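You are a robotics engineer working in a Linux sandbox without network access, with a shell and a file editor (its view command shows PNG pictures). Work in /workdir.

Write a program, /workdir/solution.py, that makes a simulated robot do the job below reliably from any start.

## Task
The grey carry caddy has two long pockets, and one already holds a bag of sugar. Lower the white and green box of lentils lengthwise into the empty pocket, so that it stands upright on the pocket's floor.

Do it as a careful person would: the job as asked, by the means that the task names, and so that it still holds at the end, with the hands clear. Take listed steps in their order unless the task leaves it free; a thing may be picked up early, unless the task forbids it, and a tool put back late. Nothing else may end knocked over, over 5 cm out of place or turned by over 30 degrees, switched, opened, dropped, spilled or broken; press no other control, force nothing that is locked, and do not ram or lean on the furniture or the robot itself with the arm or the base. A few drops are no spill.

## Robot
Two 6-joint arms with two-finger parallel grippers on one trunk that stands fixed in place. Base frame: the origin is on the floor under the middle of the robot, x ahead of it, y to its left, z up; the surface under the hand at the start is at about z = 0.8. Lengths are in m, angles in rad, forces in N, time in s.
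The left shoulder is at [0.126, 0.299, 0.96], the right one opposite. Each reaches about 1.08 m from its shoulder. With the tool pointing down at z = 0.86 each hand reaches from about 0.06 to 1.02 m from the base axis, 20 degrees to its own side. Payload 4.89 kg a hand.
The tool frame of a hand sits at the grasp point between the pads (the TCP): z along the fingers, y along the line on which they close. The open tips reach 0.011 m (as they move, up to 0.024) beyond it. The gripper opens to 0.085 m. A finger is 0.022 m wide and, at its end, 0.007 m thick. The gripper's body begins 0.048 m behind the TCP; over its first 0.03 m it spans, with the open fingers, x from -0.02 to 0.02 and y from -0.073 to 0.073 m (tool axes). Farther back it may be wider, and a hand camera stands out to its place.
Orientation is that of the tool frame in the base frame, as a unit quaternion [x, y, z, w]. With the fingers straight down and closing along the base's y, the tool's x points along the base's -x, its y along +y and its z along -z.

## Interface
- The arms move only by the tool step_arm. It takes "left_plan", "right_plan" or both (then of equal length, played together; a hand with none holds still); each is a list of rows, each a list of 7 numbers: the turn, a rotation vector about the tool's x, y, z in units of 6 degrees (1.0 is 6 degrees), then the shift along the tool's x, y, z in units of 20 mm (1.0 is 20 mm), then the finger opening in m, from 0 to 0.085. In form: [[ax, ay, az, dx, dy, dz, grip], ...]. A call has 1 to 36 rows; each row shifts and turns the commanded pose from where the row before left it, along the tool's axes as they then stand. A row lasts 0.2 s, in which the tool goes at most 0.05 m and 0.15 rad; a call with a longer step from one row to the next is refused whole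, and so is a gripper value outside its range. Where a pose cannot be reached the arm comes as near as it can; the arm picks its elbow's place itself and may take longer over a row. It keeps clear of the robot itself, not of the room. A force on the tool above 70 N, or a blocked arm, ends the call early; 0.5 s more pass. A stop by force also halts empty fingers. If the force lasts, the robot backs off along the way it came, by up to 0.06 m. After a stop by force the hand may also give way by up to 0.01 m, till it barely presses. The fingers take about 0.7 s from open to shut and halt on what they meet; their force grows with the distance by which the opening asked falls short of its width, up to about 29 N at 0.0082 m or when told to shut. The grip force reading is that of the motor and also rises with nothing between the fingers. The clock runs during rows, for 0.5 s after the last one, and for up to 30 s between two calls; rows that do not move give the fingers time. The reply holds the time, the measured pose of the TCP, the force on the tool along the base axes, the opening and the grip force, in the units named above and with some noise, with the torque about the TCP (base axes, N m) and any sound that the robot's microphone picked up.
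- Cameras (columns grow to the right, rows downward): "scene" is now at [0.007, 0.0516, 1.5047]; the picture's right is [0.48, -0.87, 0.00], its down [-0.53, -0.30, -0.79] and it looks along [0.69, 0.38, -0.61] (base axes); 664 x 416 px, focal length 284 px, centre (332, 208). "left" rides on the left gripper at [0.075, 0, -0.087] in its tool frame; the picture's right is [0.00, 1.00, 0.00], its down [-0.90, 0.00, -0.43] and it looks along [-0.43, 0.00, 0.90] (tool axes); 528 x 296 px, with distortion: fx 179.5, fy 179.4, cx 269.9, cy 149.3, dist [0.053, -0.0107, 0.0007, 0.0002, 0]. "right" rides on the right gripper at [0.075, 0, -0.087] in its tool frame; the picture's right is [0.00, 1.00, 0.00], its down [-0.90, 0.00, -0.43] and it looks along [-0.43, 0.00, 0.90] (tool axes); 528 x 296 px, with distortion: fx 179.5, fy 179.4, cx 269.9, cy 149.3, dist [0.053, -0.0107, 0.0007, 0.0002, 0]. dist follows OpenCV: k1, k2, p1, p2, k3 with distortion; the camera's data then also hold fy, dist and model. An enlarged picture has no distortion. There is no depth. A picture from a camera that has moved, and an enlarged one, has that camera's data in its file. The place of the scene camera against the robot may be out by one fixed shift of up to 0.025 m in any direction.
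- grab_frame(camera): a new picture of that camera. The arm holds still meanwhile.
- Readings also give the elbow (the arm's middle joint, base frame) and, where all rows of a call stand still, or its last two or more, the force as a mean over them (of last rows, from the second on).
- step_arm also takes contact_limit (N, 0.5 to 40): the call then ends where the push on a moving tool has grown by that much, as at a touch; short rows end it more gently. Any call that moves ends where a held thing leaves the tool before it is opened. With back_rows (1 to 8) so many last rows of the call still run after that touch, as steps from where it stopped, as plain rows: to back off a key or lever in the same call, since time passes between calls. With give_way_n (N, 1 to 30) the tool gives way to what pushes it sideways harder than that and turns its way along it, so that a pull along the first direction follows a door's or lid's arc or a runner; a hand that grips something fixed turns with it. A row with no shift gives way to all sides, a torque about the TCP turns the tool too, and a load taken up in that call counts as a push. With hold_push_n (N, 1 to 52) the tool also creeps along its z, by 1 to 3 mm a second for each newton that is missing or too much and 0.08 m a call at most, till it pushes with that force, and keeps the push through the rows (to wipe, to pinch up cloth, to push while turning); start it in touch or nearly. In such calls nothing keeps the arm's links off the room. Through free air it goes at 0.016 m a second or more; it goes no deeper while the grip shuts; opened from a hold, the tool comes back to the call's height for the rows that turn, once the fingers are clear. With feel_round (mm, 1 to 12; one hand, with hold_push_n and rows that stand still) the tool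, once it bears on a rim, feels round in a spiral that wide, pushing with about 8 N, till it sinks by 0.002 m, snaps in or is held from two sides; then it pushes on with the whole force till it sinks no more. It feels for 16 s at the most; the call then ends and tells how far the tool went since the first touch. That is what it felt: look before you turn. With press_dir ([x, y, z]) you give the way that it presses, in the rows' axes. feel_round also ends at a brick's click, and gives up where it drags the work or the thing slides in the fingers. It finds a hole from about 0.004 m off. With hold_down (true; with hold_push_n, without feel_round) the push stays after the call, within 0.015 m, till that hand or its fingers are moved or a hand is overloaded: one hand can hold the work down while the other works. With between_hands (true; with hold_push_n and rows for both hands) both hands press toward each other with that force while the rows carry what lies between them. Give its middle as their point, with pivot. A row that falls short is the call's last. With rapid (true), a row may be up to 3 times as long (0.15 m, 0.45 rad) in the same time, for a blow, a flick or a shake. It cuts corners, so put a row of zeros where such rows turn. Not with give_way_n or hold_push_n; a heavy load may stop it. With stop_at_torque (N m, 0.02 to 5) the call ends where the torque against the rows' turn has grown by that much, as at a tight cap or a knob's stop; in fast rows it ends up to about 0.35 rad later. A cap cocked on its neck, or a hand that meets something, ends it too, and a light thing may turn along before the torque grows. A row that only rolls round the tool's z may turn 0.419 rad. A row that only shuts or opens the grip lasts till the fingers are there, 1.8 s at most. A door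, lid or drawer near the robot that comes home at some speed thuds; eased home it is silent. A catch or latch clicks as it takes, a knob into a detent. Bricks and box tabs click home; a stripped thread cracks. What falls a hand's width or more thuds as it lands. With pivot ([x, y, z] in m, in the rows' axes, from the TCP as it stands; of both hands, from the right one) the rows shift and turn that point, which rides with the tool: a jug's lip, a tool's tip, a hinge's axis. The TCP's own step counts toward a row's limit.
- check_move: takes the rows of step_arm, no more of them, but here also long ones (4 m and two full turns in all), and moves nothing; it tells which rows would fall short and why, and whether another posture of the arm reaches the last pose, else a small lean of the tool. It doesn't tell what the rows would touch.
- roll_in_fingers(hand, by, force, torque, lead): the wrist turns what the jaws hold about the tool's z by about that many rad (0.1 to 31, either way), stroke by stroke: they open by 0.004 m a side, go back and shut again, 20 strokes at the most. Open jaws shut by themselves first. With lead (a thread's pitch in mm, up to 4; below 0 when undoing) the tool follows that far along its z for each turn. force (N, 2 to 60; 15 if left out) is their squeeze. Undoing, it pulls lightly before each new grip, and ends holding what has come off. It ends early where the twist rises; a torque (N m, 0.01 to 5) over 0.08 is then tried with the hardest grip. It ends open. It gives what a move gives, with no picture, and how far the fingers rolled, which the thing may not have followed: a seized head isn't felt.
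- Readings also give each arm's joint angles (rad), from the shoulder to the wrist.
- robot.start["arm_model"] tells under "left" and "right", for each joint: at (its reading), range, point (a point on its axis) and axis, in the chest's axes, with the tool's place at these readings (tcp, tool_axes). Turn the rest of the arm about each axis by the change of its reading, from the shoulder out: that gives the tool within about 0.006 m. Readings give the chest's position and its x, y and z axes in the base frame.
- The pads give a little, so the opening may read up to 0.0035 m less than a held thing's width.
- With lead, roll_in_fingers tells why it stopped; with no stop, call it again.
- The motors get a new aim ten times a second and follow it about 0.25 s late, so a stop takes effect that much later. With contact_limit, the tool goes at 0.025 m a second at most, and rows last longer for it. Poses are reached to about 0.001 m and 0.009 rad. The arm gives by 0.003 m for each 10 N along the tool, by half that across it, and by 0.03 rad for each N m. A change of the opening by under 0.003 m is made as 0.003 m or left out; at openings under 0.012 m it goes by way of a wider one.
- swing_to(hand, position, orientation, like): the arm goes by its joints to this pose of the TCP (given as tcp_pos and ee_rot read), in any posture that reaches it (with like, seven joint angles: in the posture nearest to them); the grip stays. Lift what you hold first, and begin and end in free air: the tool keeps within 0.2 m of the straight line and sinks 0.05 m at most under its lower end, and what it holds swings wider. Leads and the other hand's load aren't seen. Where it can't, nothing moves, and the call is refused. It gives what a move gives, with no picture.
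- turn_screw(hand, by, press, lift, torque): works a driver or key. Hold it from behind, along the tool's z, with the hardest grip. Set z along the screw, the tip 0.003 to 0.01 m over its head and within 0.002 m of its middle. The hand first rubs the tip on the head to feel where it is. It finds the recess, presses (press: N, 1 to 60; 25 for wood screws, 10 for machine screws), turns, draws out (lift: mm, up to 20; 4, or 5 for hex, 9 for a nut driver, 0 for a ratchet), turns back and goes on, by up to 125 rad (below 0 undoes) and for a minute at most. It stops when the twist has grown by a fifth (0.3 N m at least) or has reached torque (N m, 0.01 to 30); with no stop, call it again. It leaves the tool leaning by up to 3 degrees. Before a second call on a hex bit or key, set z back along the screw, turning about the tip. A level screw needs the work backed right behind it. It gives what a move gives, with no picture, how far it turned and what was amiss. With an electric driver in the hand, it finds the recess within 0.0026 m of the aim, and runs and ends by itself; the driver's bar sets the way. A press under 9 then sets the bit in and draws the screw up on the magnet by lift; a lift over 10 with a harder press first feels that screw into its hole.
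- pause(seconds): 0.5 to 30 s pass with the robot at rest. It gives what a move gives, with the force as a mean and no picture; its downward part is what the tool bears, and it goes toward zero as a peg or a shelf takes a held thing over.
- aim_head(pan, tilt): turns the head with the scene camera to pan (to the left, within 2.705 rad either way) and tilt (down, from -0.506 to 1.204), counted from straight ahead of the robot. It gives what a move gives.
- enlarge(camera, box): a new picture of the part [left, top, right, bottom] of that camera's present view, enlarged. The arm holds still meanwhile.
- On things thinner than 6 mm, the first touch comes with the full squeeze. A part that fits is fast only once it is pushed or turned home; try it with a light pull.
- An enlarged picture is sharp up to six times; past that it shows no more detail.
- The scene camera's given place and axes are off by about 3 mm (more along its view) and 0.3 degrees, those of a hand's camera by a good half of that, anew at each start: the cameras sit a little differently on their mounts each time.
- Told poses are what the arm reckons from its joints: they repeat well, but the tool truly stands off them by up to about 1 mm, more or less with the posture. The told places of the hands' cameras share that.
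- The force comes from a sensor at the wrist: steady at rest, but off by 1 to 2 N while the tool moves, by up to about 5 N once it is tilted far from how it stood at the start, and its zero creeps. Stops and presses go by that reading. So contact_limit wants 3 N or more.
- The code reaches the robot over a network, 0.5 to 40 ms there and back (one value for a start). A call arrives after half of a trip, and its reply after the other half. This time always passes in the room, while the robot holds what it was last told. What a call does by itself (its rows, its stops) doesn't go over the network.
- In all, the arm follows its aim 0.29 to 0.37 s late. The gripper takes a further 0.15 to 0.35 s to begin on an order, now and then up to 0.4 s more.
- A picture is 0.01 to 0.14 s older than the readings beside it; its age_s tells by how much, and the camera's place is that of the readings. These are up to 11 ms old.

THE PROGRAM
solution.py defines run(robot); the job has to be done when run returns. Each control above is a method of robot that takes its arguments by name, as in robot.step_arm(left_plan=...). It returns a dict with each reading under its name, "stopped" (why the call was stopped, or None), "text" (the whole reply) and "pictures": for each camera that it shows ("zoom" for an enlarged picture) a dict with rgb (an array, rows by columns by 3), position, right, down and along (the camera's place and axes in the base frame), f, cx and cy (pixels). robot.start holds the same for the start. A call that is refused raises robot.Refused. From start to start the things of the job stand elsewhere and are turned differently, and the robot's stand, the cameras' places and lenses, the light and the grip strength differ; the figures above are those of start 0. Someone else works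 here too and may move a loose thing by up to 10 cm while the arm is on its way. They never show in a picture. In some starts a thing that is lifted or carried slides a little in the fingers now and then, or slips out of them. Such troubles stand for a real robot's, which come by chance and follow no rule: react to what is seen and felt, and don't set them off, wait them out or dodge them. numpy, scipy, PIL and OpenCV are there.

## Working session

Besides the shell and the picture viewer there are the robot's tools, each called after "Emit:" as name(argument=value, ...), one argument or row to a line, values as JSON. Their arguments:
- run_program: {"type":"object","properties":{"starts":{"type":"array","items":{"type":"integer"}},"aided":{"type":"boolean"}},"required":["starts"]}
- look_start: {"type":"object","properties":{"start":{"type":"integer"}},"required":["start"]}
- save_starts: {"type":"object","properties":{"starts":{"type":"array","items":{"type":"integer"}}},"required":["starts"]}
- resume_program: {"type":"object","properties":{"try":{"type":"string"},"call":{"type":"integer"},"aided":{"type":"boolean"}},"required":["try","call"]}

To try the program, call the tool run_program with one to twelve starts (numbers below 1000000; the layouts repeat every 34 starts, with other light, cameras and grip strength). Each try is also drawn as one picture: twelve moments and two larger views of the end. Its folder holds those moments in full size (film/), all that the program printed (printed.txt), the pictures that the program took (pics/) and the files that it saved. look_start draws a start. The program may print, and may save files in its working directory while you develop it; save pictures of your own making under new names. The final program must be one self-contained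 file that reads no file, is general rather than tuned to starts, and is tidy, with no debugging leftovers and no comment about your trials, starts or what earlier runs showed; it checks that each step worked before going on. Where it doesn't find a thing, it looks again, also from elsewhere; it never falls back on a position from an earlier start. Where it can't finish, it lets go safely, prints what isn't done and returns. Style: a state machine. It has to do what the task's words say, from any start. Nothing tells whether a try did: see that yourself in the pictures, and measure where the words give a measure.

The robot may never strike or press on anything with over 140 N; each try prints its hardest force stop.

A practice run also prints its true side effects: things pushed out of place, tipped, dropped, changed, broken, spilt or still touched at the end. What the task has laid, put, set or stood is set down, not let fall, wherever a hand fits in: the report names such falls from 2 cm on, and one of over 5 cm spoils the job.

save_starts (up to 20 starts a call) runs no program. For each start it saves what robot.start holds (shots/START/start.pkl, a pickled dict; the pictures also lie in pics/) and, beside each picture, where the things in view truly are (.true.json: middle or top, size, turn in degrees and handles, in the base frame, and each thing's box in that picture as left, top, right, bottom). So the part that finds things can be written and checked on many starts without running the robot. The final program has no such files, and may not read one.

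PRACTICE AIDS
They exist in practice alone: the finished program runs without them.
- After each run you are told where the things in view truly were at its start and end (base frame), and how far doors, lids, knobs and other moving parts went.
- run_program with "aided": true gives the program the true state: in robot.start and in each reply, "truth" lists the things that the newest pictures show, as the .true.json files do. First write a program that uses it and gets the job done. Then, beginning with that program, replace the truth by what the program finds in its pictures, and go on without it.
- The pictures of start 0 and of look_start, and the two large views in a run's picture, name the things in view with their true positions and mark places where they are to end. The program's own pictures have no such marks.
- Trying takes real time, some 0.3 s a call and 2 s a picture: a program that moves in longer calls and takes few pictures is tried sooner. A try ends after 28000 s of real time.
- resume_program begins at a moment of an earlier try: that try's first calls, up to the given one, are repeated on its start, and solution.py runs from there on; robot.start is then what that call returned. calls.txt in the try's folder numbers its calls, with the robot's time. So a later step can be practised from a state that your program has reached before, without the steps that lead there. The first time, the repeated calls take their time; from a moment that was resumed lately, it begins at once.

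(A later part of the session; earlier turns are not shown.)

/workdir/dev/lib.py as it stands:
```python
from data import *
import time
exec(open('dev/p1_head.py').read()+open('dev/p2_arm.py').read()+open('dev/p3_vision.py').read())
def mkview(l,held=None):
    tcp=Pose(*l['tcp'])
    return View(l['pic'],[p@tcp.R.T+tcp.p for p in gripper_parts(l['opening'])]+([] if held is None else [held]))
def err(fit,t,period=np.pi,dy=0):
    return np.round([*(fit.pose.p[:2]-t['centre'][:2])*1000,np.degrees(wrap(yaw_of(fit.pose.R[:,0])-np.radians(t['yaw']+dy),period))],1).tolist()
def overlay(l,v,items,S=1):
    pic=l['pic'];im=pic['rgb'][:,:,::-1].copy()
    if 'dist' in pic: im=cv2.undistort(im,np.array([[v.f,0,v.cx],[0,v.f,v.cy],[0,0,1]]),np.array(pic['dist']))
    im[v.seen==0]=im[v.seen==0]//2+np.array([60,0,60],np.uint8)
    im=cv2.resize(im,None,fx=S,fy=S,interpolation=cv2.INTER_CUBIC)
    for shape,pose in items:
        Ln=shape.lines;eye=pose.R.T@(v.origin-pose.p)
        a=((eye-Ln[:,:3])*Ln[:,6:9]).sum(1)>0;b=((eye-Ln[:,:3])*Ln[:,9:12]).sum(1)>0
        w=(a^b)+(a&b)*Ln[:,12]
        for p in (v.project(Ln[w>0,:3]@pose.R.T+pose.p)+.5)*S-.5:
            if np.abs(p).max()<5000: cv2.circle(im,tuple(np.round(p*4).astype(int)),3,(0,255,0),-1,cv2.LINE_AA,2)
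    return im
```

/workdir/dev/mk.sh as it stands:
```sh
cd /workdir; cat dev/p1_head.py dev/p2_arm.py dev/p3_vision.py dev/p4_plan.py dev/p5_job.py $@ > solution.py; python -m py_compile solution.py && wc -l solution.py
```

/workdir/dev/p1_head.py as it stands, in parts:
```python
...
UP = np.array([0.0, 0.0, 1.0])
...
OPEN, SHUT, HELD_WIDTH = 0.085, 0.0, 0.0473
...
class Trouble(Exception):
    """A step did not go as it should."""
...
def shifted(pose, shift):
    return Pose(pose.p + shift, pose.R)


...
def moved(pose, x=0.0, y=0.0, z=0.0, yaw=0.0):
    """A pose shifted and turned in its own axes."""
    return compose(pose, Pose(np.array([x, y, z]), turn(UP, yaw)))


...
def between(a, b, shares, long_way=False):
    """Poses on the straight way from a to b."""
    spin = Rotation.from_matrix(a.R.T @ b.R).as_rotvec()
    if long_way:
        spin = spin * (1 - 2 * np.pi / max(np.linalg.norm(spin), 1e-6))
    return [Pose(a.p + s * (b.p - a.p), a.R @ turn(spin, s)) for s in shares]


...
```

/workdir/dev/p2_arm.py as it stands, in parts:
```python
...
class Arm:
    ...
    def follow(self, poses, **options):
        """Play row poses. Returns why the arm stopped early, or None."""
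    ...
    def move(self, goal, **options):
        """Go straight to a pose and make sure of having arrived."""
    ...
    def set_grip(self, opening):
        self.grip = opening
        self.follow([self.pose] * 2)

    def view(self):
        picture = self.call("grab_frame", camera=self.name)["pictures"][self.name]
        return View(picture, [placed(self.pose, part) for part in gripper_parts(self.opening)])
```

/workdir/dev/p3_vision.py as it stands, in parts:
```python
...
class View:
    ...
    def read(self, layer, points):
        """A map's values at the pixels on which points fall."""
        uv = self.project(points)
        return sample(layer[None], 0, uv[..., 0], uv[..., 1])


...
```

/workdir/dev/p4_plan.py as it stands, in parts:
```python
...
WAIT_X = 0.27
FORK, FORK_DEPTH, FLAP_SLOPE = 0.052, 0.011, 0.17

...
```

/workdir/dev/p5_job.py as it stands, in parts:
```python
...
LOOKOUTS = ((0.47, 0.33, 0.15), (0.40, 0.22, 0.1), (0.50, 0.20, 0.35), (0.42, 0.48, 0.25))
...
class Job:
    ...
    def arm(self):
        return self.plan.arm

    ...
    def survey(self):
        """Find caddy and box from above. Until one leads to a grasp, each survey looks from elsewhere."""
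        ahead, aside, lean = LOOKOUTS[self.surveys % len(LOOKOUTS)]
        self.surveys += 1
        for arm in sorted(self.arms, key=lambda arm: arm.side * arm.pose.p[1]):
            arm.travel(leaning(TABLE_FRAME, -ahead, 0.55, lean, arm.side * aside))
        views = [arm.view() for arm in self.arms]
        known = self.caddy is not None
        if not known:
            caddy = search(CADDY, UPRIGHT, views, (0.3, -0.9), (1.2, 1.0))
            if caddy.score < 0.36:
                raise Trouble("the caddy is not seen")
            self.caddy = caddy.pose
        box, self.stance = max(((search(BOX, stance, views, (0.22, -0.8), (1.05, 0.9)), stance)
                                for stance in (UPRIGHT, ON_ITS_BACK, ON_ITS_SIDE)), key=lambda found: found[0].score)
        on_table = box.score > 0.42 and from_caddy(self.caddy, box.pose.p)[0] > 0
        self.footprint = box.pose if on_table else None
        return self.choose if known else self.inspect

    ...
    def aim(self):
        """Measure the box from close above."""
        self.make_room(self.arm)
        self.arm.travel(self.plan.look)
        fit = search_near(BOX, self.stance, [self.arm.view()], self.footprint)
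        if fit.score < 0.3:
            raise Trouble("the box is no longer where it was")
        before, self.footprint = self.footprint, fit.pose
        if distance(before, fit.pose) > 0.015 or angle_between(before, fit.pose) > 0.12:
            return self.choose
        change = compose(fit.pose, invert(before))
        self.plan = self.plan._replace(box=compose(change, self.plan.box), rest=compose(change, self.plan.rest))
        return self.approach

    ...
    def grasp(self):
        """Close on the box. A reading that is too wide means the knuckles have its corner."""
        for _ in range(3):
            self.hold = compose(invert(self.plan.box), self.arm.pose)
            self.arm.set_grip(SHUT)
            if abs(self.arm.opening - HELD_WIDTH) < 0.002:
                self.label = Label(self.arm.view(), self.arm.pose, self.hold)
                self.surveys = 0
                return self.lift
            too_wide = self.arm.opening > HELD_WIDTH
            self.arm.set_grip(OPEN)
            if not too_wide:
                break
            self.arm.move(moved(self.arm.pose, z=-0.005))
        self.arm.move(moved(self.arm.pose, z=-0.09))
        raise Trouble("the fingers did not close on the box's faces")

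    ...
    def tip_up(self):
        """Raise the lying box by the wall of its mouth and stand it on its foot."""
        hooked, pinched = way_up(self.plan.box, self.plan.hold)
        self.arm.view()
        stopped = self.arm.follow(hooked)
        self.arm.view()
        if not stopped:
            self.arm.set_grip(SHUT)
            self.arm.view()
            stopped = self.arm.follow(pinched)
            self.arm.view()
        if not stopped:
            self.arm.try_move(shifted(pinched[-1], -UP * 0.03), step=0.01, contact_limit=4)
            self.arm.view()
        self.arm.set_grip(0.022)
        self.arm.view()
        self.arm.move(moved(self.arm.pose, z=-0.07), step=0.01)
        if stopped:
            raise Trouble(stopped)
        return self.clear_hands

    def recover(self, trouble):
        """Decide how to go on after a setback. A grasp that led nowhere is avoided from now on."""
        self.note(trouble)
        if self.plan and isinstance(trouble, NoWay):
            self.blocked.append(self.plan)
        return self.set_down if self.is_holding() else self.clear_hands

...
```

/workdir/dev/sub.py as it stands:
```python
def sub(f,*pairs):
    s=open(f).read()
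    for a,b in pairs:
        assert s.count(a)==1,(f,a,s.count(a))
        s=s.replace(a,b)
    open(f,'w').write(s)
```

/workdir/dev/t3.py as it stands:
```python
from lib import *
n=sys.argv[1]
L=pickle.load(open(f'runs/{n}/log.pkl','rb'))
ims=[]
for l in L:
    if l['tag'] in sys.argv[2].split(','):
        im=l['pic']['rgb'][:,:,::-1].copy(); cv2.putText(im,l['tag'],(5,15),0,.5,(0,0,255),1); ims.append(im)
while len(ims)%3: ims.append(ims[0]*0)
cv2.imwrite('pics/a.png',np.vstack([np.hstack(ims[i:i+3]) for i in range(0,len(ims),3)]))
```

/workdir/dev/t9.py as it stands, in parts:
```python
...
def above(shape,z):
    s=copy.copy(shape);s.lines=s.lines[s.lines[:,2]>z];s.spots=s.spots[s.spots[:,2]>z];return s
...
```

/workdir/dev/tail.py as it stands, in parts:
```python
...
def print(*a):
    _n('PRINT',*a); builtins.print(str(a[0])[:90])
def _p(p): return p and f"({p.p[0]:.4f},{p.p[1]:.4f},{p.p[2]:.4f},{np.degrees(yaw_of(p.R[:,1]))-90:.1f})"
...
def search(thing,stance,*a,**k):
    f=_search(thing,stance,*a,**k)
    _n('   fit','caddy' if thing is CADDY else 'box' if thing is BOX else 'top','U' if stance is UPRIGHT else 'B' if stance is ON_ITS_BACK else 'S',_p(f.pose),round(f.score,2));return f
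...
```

```bash
cd /workdir && d=$(ls -d runs/* | tail -1); head -60 $d/notes.txt | cut -c1-170; python dev/t3.py $(basename $d) aim,approach,tip_up
```

```text
>> survey 0.0 None
   truth [0.444, -0.182, 0.824] -46.0 90 [0.8, 0.848] op 0.0851 F [0.1 0.8 0.7] [0.4701 0.3299 1.35  ]
   truth [0.444, -0.182, 0.824] -46.0 90 [0.8, 0.848] op 0.0851 F [ 0.5  0.4 -0.6] [ 0.4698 -0.3302  1.3497]
   fit caddy U (0.8749,0.1850,0.8000,44.5) 0.85
   fit box U (0.9848,-0.0693,0.8000,52.5) 0.08
   fit box B (0.4448,-0.1805,0.8000,-136.4) 1.19
   fit box S (0.4300,-0.1692,0.8000,-136.4) 0.26
>> inspect 7.3 None
   truth [0.444, -0.182, 0.824] -46.0 90 [0.8, 0.848] op 0.0851 F [0.8 0.6 0.8] [ 0.6691 -0.018   1.2208]
   fit caddy U (0.8784,0.1858,0.8000,44.8) 0.59
>> choose 17.7 None
   plan left lean 40 (0.3833,-0.2392,0.8225,-90.0) rest (0.4448,-0.1805,0.8000,-136.4) caddy None
>> aim 17.7 left op 0.0851
   truth [0.444, -0.182, 0.824] -46.0 90 [0.8, 0.848] op 0.0851 F [ 0.  -0.2 -0.2] [ 0.3947 -0.1275  1.1404]
   fit box B (0.4447,-0.1807,0.8000,-135.9) 0.65
>> approach 21.5 left op 0.0851
   truth [0.444, -0.182, 0.824] -46.0 90 [0.8, 0.848] op 0.0851 F [-0.9  0.3  2.2] [ 0.5455 -0.0827  0.9124]
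   fit box B (0.4449,-0.1805,0.8000,-136.4) 0.58
>> tip_up 30.4 left op 0.0525
   truth [0.444, -0.182, 0.824] -46.0 90 [0.8, 0.848] op 0.0525 F [-0.6  0.9  1.6] [ 0.4901 -0.1359  0.8493]
   truth [0.419, -0.207, 0.871] -46.0 52 [0.8, 0.943] op 0.0525 F [-0.9  1.   0.1] [ 0.4404 -0.1845  0.9536]
   truth [0.41, -0.215, 0.879] -46.0 43 [0.8, 0.957] op 0.0051 F [-0.5  1.1  0.6] [ 0.4406 -0.1844  0.953 ]
   truth [0.441, -0.186, 0.89] -46.0 4 [0.804, 0.977] op 0.0051 F [-0.1  0.8 -2.5] [ 0.4301 -0.1946  0.9748]
   stopped stopped in row 3 (left hand): the force on the tool changed by as much as was asked; the commanded pose now lies on the row's line, as far along as th
   truth [0.441, -0.186, 0.886] -46.0 3 [0.8, 0.973] op 0.0051 F [-0.4  0.7 -2.3] [ 0.4303 -0.1947  0.9709]
   truth [0.438, -0.189, 0.885] -46.0 0 [0.8, 0.97] op 0.0221 F [-0.7  0.5  1.3] [ 0.4302 -0.1948  0.9711]
>> clear_hands 44.0 left op 0.0221
>> survey 47.2 left op 0.0851
   truth [0.437, -0.189, 0.885] -46.0 0 [0.8, 0.97] op 0.0851 F [-0.3  0.7  0.4] [0.4006 0.2207 1.349 ]
   truth [0.437, -0.189, 0.885] -46.0 0 [0.8, 0.97] op 0.0851 F [ 0.   0.4 -0.5] [ 0.3994 -0.2197  1.3503]
   fit box U (0.4383,-0.1879,0.8000,-225.4) 0.83
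   fit box B (0.9262,-0.4259,0.8000,74.5) 0.32
   fit box S (0.9021,-0.3940,0.8000,71.2) 0.33
>> choose 53.8 left op 0.0851
   plan left lean 45 (0.4383,-0.1879,0.8000,-45.4) rest (0.4383,-0.1879,0.8000,-45.4) caddy (0.8784,0.1858,0.8000,44.8)
>> aim 53.8 left op 0.0851
   truth [0.437, -0.189, 0.885] -46.0 0 [0.8, 0.97] op 0.0851 F [-0.8 -0.6 -0.3] [ 0.3872 -0.1358  1.1409]
   fit box U (0.4391,-0.1888,0.8000,-225.4) 0.57
>> approach 64.1 left op 0.0851
   truth [0.437, -0.189, 0.885] -46.0 0 [0.8, 0.97] op 0.0851 F [ 0.9 -1.2 -0.9] [ 0.3607 -0.1105  1.0094]
   fit box U (0.4395,-0.1880,0.8000,-224.6) 0.66
>> grasp 71.0 left op 0.0851
   truth [0.439, -0.188, 0.885] -46.0 0 [0.8, 0.97] op 0.0474 F [-0.2 -2.   2.1] [ 0.4115 -0.1602  0.9395]
>> lift 73.2 left op 0.0474
   truth [0.439, -0.188, 1.044] -46.0 0 [0.959, 1.129] op 0.0474 F [ 0.3 -1.1 -3.8] [ 0.4125 -0.1598  1.0987]
   slide [-0.5  0.   0.5] 0.3
>> carry 75.9 left op 0.0474
   truth [0.735, -0.054, 1.045] 15.0 1 [0.959, 1.131] op 0.0474 F [ 1.2  0.2 -2.2] [ 0.6969 -0.0641  1.0991]
   slide [-3.   0.   0.5] 0.6
   fit caddy U (0.8785,0.1839,0.8000,45.0) 0.44
>> lower 79.6 left op 0.0474
   truth [0.865, 0.073, 1.044] 45.0 1 [0.959, 1.13] op 0.0474 F [ 1.2  0.8 -1.7] [0.8369 0.0449 1.0987]
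   slide [-3.5  0.   0.7] 0.9
   stopped stopped in row 11 (left hand): the force on the tool changed by as much as was asked; the commanded pose now lies on the row's line, as far along as t
   touch -0.2
>> let_go 93.2 left op 0.0474
>> verify 97.9 left op 0.0851
   truth [0.865, 0.071, 0.889] 44.0 0 [0.804, 0.974] op 0.0851 F [1.4 0.9 0.8] [ 0.6734 -0.0215  1.2191]
   fit caddy U (0.8776,0.1852,0.8000,44.9) 0.58
   fit top U (0.8676,0.0728,0.8040,44.1) 0.46
```

View /workdir/pics/a.png

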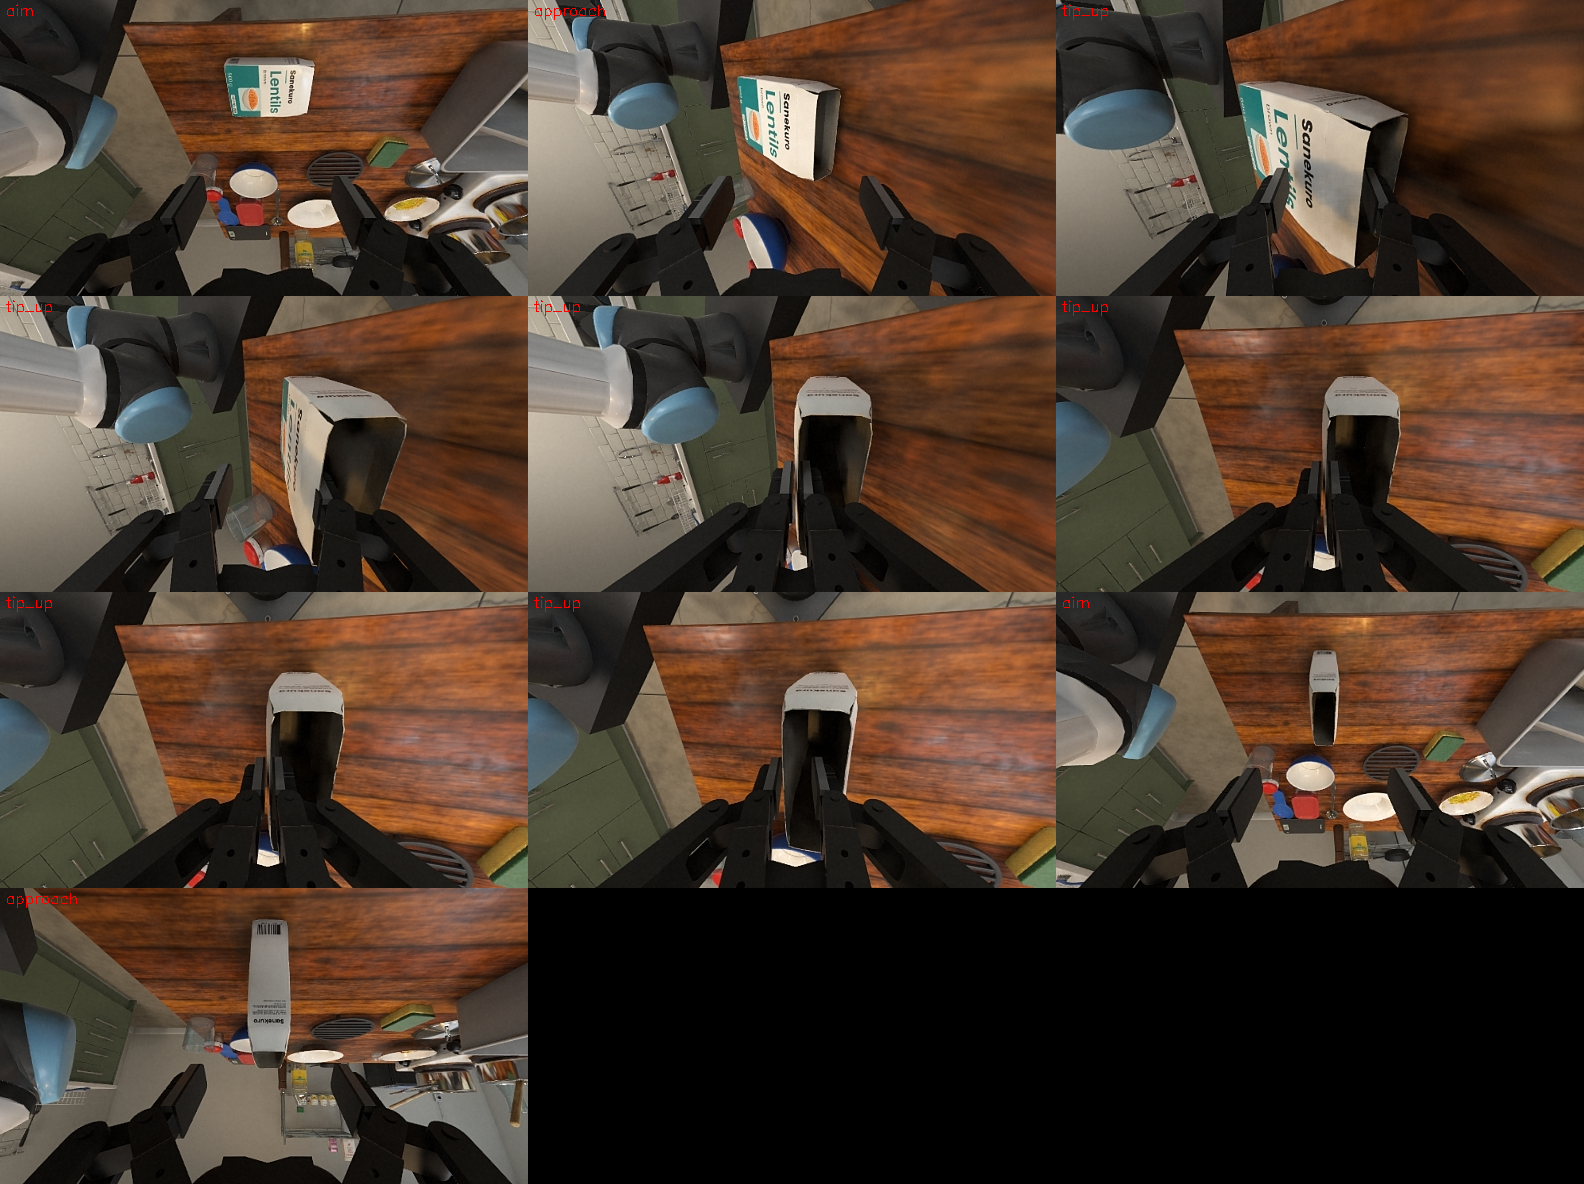

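```bash
cd /workdir && python - <<'E'
import sys;sys.path.insert(0,'dev')
from sub import sub
sub('dev/p4_plan.py',("0.052, 0.011, 0.17","0.052, 0.011, 0.12"))
s=open('dev/p5_job.py').read()
a=s.index("        self.arm.view()\n        stopped = self.arm.follow(hooked)");b=s.index("    def recover(")
s=s[:a]+'''        stopped = self.arm.follow(hooked)
        if not stopped:
            self.arm.set_grip(SHUT)
            stopped = self.arm.follow(pinched)
        if not stopped:
            self.arm.follow(between(pinched[-1], shifted(pinched[-1], -UP * 0.03), (0.3, 0.7, 1)), contact_limit=4)
        self.arm.set_grip(max(self.arm.grip, 0.022))
        self.arm.move(moved(self.arm.pose, z=-0.07), step=0.01)
        if stopped:
            raise Trouble(stopped)
        return self.clear_hands

'''+s[b:]
open('dev/p5_job.py','w').write(s)
sub('dev/p5_job.py',('''                self.surveys = 0
''',''),
('''        before, self.footprint = self.footprint, fit.pose
''','''        self.surveys = 0
        before, self.footprint = self.footprint, fit.pose
'''),
('''        """Find caddy and box from above. Until one leads to a grasp, each survey looks from elsewhere."""
''','''        """Find caddy and box from above. Until the box is confirmed, each survey looks from elsewhere."""
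        if self.surveys == 2 * len(LOOKOUTS):
            return self.give_up
'''))
sub('dev/tail.py',("builtins.print(str(a[0])[:90])","builtins.print(str(a[0])[:60])"))
E
sh dev/mk.sh dev/tail.py
cat > dev/sum.py <<'E'
import sys,glob,re
for d in sorted(glob.glob(f'runs/{sys.argv[1]}_*')):
    out=[];t=0;t0=0;st=''
    for l in open(d+'/notes.txt'):
        w=l.split()
        if not w: continue
        if w[0]=='>>':
            st=w[1];t=float(w[2])
            if st=='lift':t0=t;out.append('L')
            if st in('tip_up','set_down','give_up'):out.append(st)
            if st=='aim':out.append('a')
            if st=='survey':out.append('S')
        elif w[0]=='plan':out.append(f'{w[1][0]}{w[3]}'+('T' if w[-1]=='None' else ''))
        elif w[0]=='PRINT':
            m=re.search(r'row (\d+).*left the',l)
            out.append(f'[slip {st} r{m[1]}]' if m else 'OK' if 'stands in' in l else f'[{st}: {l[15:60].strip()}]')
        elif w[0]=='slide' and w[-1]!='None' and float(w[-1])>2: out.append(f's{w[-1]}')
        elif w[0]=='touch': out.append('t'+w[1])
        elif w[0]=='fit' and w[1]=='top': out.append('v'+w[-1])
        elif w[0]=='fit' and st=='carry': out.append('c'+w[-1])
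    print(d[5:],' '.join(out))
E
```

```text
1120 solution.py
```

Emit:
run_program(
  starts=[57,102,104,108,113,114,119,126,131,132,135,112],
)

```text
start 57: the program ran to its end; ended at 138 s after 67 calls; force stops 0; side effects: none; picture: runs/015_start57/film.png
truly, at the start (base frame, m): lentils box middle [0.444, -0.182, 0.824], turned -46.0 degrees; cereal bowl middle [0.608, -0.424, 0.834], turned -135.0 degrees; tumbler middle [0.47, -0.491, 0.846], turned -135.0 degrees; bag of sugar middle [0.835, 0.225, 0.873], turned -135.0 degrees; kitchen timer dial middle [0.559, -0.587, 0.848], turned to 0.0 degrees (shut 0.0, open 355.0); lid middle [0.728, -0.587, 0.859], turned -45.0 degrees; kitchen timer middle [0.559, -0.587, 0.817], turned -135.0 degrees; carry caddy middle [0.877, 0.184, 0.905], turned -135.0 degrees; food box middle [0.728, -0.587, 0.83], turned -45.0 degrees; trivet middle [0.795, -0.244, 0.809], turned -135.0 degrees; pasta bowl middle [0.94, -0.431, 0.822], turned -135.0 degrees; serving spoon middle [0.841, -0.552, 0.811], turned -45.0 degrees
truly, at the end (base frame, m): lentils box middle [0.863, 0.071, 0.889], turned 44.0 degrees; sponge middle [0.827, -0.092, 0.816]
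truly, parts that move: kitchen timer dial turns from 0 (shut) to 355 (open) degrees: 0 at the start, 0 to 0 on the way, 0 at the end; cutlery drawer slides from 0 (shut) to 330 (open) mm: 0 at the start, 0 to 0 on the way, 0 at the end; small plate knob turns from 0 (shut) to -250 (open) degrees: -0 at the start, -0 to -0 on the way, -0 at the end
Setback: stopped in row 10 (left hand): the held thing left 
The box of lentils stands in the pocket.

start 102: the program ran to its end; ended at 62 s after 31 calls; force stops 0; side effects: none; picture: runs/015_start102/film.png
truly, at the start (base frame, m): lentils box middle [0.404, 0.346, 0.885], turned 99.0 degrees; carry caddy middle [0.49, 0.7, 0.905], turned -90.0 degrees; bag of sugar middle [0.432, 0.7, 0.873], turned -90.0 degrees; sponge middle [0.65, 0.47, 0.816]; tumbler middle [0.68, -0.065, 0.846], turned -90.0 degrees; cereal bowl middle [0.73, 0.08, 0.834], turned -90.0 degrees; kitchen timer dial middle [0.81, -0.07, 0.848], turned to 0.0 degrees (shut 0.0, open 355.0); kitchen timer middle [0.81, -0.07, 0.817], turned -90.0 degrees; trivet middle [0.735, 0.34, 0.809], turned -90.0 degrees; cutlery drawer middle [0.561, 0.35, 0.685], slid to 0.0 (shut 0.0, open 0.33); steel pan lid middle [0.76, 0.668, 0.817], turned -90.0 degrees; lid middle [0.93, 0.05, 0.859], turned 0.0 degrees; small plate knob middle [0.812, 0.724, 0.842], turned to -0.0 degrees (shut 0.0, open -250.0)
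truly, at the end (base frame, m): lentils box middle [0.563, 0.614, 0.889], turned 90.0 degrees; sponge middle [0.65, 0.47, 0.816]
truly, parts that move: kitchen timer dial turns from 0 (shut) to 355 (open) degrees: 0 at the start, 0 to 0 on the way, 0 at the end; cutlery drawer slides from 0 (shut) to 330 (open) mm: 0 at the start, 0 to 0 on the way, 0 at the end; small plate knob turns from 0 (shut) to -250 (open) degrees: -0 at the start, -0 to -0 on the way, -0 at the end
The box of lentils stands in the pocket.

start 104: the program ran to its end; ended at 69 s after 32 calls; force stops 0; side effects: none; picture: runs/015_start104/film.png
truly, at the start (base frame, m): lentils box middle [0.726, 0.008, 0.885], turned -88.0 degrees; trivet middle [0.866, -0.244, 0.809], turned -135.0 degrees; cereal bowl middle [0.679, -0.424, 0.834], turned -135.0 degrees; sponge middle [0.898, -0.092, 0.816]; cutlery drawer middle [0.75, -0.113, 0.685], slid to 0.0 (shut 0.0, open 0.33); bag of sugar middle [0.906, 0.225, 0.873], turned -135.0 degrees; tumbler middle [0.541, -0.491, 0.846], turned -135.0 degrees
truly, at the end (base frame, m): lentils box middle [0.931, 0.074, 0.889], turned -134.0 degrees; caddy top [0.989, 0.143, 0.804], turned -135.0 degrees; sponge middle [0.898, -0.092, 0.816]
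truly, parts that move: cutlery drawer slides from 0 (shut) to 330 (open) mm: 0 at the start, 0 to 0 on the way, 0 at the end; small plate knob turns from 0 (shut) to -250 (open) degrees: -0 at the start, -0 to -0 on the way, -0 at the end
The box of lentils stands in the pocket.

start 108: the program ran to its end; ended at 62 s after 31 calls; force stops 0; side effects: none; picture: runs/015_start108/film.png
truly, at the start (base frame, m): lentils box middle [0.587, -0.068, 0.885], turned -115.0 degrees; cereal bowl middle [0.679, -0.424, 0.834], turned -135.0 degrees; trivet middle [0.866, -0.244, 0.809], turned -135.0 degrees; tumbler middle [0.541, -0.491, 0.846], turned -135.0 degrees; sponge middle [0.898, -0.092, 0.816]; cutlery drawer middle [0.75, -0.114, 0.685], slid to 0.0 (shut 0.0, open 0.33); bag of sugar middle [0.906, 0.225, 0.873], turned -135.0 degrees
truly, at the end (base frame, m): lentils box middle [0.935, 0.074, 0.889], turned -135.0 degrees; sponge middle [0.898, -0.092, 0.816]
truly, parts that move: cutlery drawer slides from 0 (shut) to 330 (open) mm: 0 at the start, 0 to 0 on the way, 0 at the end; small plate knob turns from 0 (shut) to -250 (open) degrees: -0 at the start, -0 to -0 on the way, -0 at the end
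The box of lentils stands in the pocket.

start 113: the program ran to its end; ended at 96 s after 49 calls; force stops 0; side effects: none; picture: runs/015_start113/film.png
truly, at the start (base frame, m): lentils box middle [0.667, 0.032, 0.885], turned -57.0 degrees; bag of sugar middle [0.835, 0.225, 0.873], turned -135.0 degrees; carry caddy middle [0.877, 0.184, 0.905], turned -135.0 degrees; trivet middle [0.796, -0.244, 0.809], turned -135.0 degrees; sponge middle [0.827, -0.092, 0.816]; cereal bowl middle [0.608, -0.424, 0.834], turned -135.0 degrees; cutlery drawer middle [0.679, -0.113, 0.685], slid to 0.0 (shut 0.0, open 0.33)
truly, at the end (base frame, m): lentils box middle [0.866, 0.075, 0.889], turned 45.0 degrees; sponge middle [0.827, -0.092, 0.816]
truly, parts that move: cutlery drawer slides from 0 (shut) to 330 (open) mm: 0 at the start, 0 to 0 on the way, 0 at the end; small plate knob turns from 0 (shut) to -250 (open) degrees: -0 at the start, -0 to -0 on the way, -0 at the end
Setback: stopped in row 11 (left hand): the held thing left 
The box of lentils stands in the pocket.

start 114: the program ran to its end; ended at 59 s after 31 calls; force stops 0; side effects: none; picture: runs/015_start114/film.png
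truly, at the start (base frame, m): lentils box middle [0.711, 0.048, 0.885], turned -1.0 degrees; cereal bowl middle [0.644, -0.389, 0.834], turned -135.0 degrees; trivet middle [0.831, -0.208, 0.809], turned -135.0 degrees; sponge middle [0.863, -0.056, 0.816]; tumbler middle [0.506, -0.456, 0.846], turned -135.0 degrees; cutlery drawer middle [0.715, -0.078, 0.685], slid to 0.0 (shut 0.0, open 0.33); bag of sugar middle [0.871, 0.261, 0.873], turned -135.0 degrees
truly, at the end (base frame, m): lentils box middle [0.903, 0.106, 0.889], turned 44.0 degrees; sponge middle [0.863, -0.056, 0.816]
truly, parts that move: cutlery drawer slides from 0 (shut) to 330 (open) mm: 0 at the start, 0 to 0 on the way, 0 at the end; small plate knob turns from 0 (shut) to -250 (open) degrees: -0 at the start, -0 to -0 on the way, -0 at the end
The box of lentils stands in the pocket.

start 119: the program ran to its end; ended at 58 s after 30 calls; force stops 0; side effects: none; picture: runs/015_start119/film.png
truly, at the start (base frame, m): lentils box middle [0.663, -0.224, 0.885], turned 12.0 degrees; cereal bowl middle [0.643, -0.46, 0.834], turned -135.0 degrees; trivet middle [0.831, -0.279, 0.809], turned -135.0 degrees; tumbler middle [0.506, -0.527, 0.846], turned -135.0 degrees; sponge middle [0.863, -0.127, 0.816]; cutlery drawer middle [0.715, -0.149, 0.685], slid to 0.0 (shut 0.0, open 0.33); kitchen timer dial middle [0.594, -0.622, 0.848], turned to 0.0 degrees (shut 0.0, open 355.0); bag of sugar middle [0.871, 0.19, 0.873], turned -135.0 degrees; kitchen timer middle [0.594, -0.622, 0.817], turned -135.0 degrees
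truly, at the end (base frame, m): lentils box middle [0.9, 0.04, 0.889], turned 44.0 degrees; sponge middle [0.863, -0.127, 0.816]
truly, parts that move: cutlery drawer slides from 0 (shut) to 330 (open) mm: 0 at the start, 0 to 0 on the way, 0 at the end; kitchen timer dial turns from 0 (shut) to 355 (open) degrees: 0 at the start, 0 to 0 on the way, 0 at the end; small plate knob turns from 0 (shut) to -250 (open) degrees: -0 at the start, -0 to -0 on the way, -0 at the end
The box of lentils stands in the pocket.

start 126: the program ran to its end; ended at 90 s after 48 calls; force stops 0; side effects: none; picture: runs/015_start126/film.png
truly, at the start (base frame, m): lentils box middle [0.668, -0.085, 0.885], turned -158.0 degrees; bag of sugar middle [0.906, 0.155, 0.873], turned -135.0 degrees; cereal bowl middle [0.679, -0.495, 0.834], turned -135.0 degrees; tumbler middle [0.541, -0.562, 0.846], turned -135.0 degrees; carry caddy middle [0.948, 0.113, 0.905], turned -135.0 degrees
truly, at the end (base frame, m): lentils box middle [0.934, -0.002, 0.889], turned -136.0 degrees; sponge middle [0.898, -0.163, 0.816]
truly, parts that move: cutlery drawer slides from 0 (shut) to 330 (open) mm: 0 at the start, 0 to 0 on the way, 0 at the end; small plate knob turns from 0 (shut) to -250 (open) degrees: -0 at the start, -0 to -0 on the way, -0 at the end
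Setback: the box has slid too far in the fingers.
The box of lentils stands in the pocket.

start 131: the program ran to its end; ended at 88 s after 47 calls; force stops 0; side effects: none; picture: runs/015_start131/film.png
truly, at the start (base frame, m): lentils box middle [0.682, -0.102, 0.885], turned -133.0 degrees; bag of sugar middle [0.906, 0.225, 0.873], turned -135.0 degrees; carry caddy middle [0.948, 0.184, 0.905], turned -135.0 degrees; cereal bowl middle [0.679, -0.424, 0.834], turned -135.0 degrees; tumbler middle [0.541, -0.491, 0.846], turned -135.0 degrees; trivet middle [0.866, -0.244, 0.809], turned -135.0 degrees; cutlery drawer middle [0.75, -0.114, 0.685], slid to 0.0 (shut 0.0, open 0.33); kitchen timer dial middle [0.629, -0.587, 0.848], turned to 0.0 degrees (shut 0.0, open 355.0); sponge middle [0.898, -0.092, 0.816]
truly, at the end (base frame, m): lentils box middle [0.934, 0.072, 0.889], turned -135.0 degrees; sponge middle [0.898, -0.092, 0.816]
truly, parts that move: cutlery drawer slides from 0 (shut) to 330 (open) mm: 0 at the start, 0 to 0 on the way, 0 at the end; kitchen timer dial turns from 0 (shut) to 355 (open) degrees: 0 at the start, 0 to 0 on the way, 0 at the end; small plate knob turns from 0 (shut) to -250 (open) degrees: -0 at the start, -0 to -0 on the way, -0 at the end
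Setback: stopped in row 9 (right hand): the held thing left 
The box of lentils stands in the pocket.

start 132: the program ran to its end; ended at 63 s after 31 calls; force stops 0; side effects: none; picture: runs/015_start132/film.png
truly, at the start (base frame, m): lentils box middle [0.444, 0.396, 0.885], turned 157.0 degrees; bag of sugar middle [0.432, 0.7, 0.873], turned -90.0 degrees; carry caddy middle [0.49, 0.7, 0.905], turned -90.0 degrees; tumbler middle [0.68, -0.065, 0.846], turned -90.0 degrees; cereal bowl middle [0.73, 0.08, 0.834], turned -90.0 degrees; kitchen timer dial middle [0.81, -0.07, 0.848], turned to 0.0 degrees (shut 0.0, open 355.0); kitchen timer middle [0.81, -0.07, 0.817], turned -90.0 degrees; sponge middle [0.65, 0.47, 0.816]; broad wooden spoon middle [0.739, 0.78, 0.973], turned -117.0 degrees; lid middle [0.93, 0.05, 0.859], turned 0.0 degrees; trivet middle [0.735, 0.34, 0.809], turned -90.0 degrees; steel pan lid middle [0.76, 0.668, 0.817], turned -90.0 degrees; food box middle [0.93, 0.05, 0.83], turned 0.0 degrees
truly, at the end (base frame, m): lentils box middle [0.559, 0.611, 0.889], turned 90.0 degrees; sponge middle [0.65, 0.47, 0.816]
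truly, parts that move: kitchen timer dial turns from 0 (shut) to 355 (open) degrees: 0 at the start, 0 to 0 on the way, 0 at the end; cutlery drawer slides from 0 (shut) to 330 (open) mm: 0 at the start, 0 to 0 on the way, 0 at the end; small plate knob turns from 0 (shut) to -250 (open) degrees: -0 at the start, -0 to -0 on the way, -0 at the end
The box of lentils stands in the pocket.

start 135: the program ran to its end; ended at 59 s after 31 calls; force stops 0; side effects: none; picture: runs/015_start135/film.png
truly, at the start (base frame, m): lentils box middle [0.547, -0.05, 0.885], turned 15.0 degrees; cereal bowl middle [0.643, -0.46, 0.834], turned -135.0 degrees; bag of sugar middle [0.871, 0.19, 0.873], turned -135.0 degrees; trivet middle [0.831, -0.279, 0.809], turned -135.0 degrees; tumbler middle [0.506, -0.527, 0.846], turned -135.0 degrees; sponge middle [0.863, -0.127, 0.816]; carry caddy middle [0.912, 0.148, 0.905], turned -135.0 degrees; cutlery drawer middle [0.715, -0.149, 0.685], slid to 0.0 (shut 0.0, open 0.33)
truly, at the end (base frame, m): lentils box middle [0.901, 0.036, 0.889], turned 44.0 degrees; sponge middle [0.863, -0.127, 0.816]
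truly, parts that move: cutlery drawer slides from 0 (shut) to 330 (open) mm: 0 at the start, 0 to 0 on the way, 0 at the end; small plate knob turns from 0 (shut) to -250 (open) degrees: -0 at the start, -0 to -0 on the way, -0 at the end
The box of lentils stands in the pocket.

start 112: the program ran to its end; ended at 65 s after 31 calls; force stops 0; side effects: none; picture: runs/015_start112/film.png
truly, at the start (base frame, m): lentils box middle [0.351, -0.295, 0.885], turned 55.0 degrees; tumbler middle [0.47, -0.562, 0.846], turned -135.0 degrees; cereal bowl middle [0.608, -0.495, 0.834], turned -135.0 degrees; bag of sugar middle [0.835, 0.155, 0.873], turned -135.0 degrees; carry caddy middle [0.877, 0.113, 0.905], turned -135.0 degrees; kitchen timer dial middle [0.559, -0.657, 0.848], turned to 0.0 degrees (shut 0.0, open 355.0); kitchen timer middle [0.559, -0.657, 0.817], turned -135.0 degrees; trivet middle [0.796, -0.315, 0.809], turned -135.0 degrees
truly, at the end (base frame, m): lentils box middle [0.865, 0.002, 0.889], turned -135.0 degrees; sponge middle [0.827, -0.162, 0.816]
truly, parts that move: kitchen timer dial turns from 0 (shut) to 355 (open) degrees: 0 at the start, 0 to 0 on the way, 0 at the end; cutlery drawer slides from 0 (shut) to 330 (open) mm: 0 at the start, 0 to 0 on the way, 0 at the end; small plate knob turns from 0 (shut) to -250 (open) degrees: -0 at the start, -0 to -0 on the way, -0 at the end
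The box of lentils stands in the pocket.
```

```bash
cd /workdir && python dev/sum.py 015
```

```text
015_start102 S l50 a L c0.4 t0.8 v0.47 OK
015_start104 S r50 a L c0.4 s2.3 t0.1 v0.33 OK
015_start108 S r50 a L c0.4 t-0.2 v0.31 OK
015_start112 S r50 a L c0.41 t2.2 v0.38 OK
015_start113 S l50 a L [slip carry r11] S l50 a L c0.38 t0.6 v0.41 OK
015_start114 S l50 a L c0.42 t1.1 v0.47 OK
015_start119 S r50 a L c0.41 t2.2 v0.39 OK
015_start126 S r50 a L s6.3 [lift: the box has slid too far in the fingers.] set_down t2.5 r50 a L c0.38 s4.0 t2.2 v0.35 OK
015_start131 S r50 a L [slip lift r9] S r50 a L c0.37 t0.5 v0.37 OK
015_start132 S l50 a L c0.39 t-0.0 v0.42 OK
015_start135 S r50 a L c0.41 t0.6 v0.41 OK
015_start57 S l40T a tip_up S l45 a L [slip lift r10] S l50 a L c0.35 t-0.6 v0.48 OK
```

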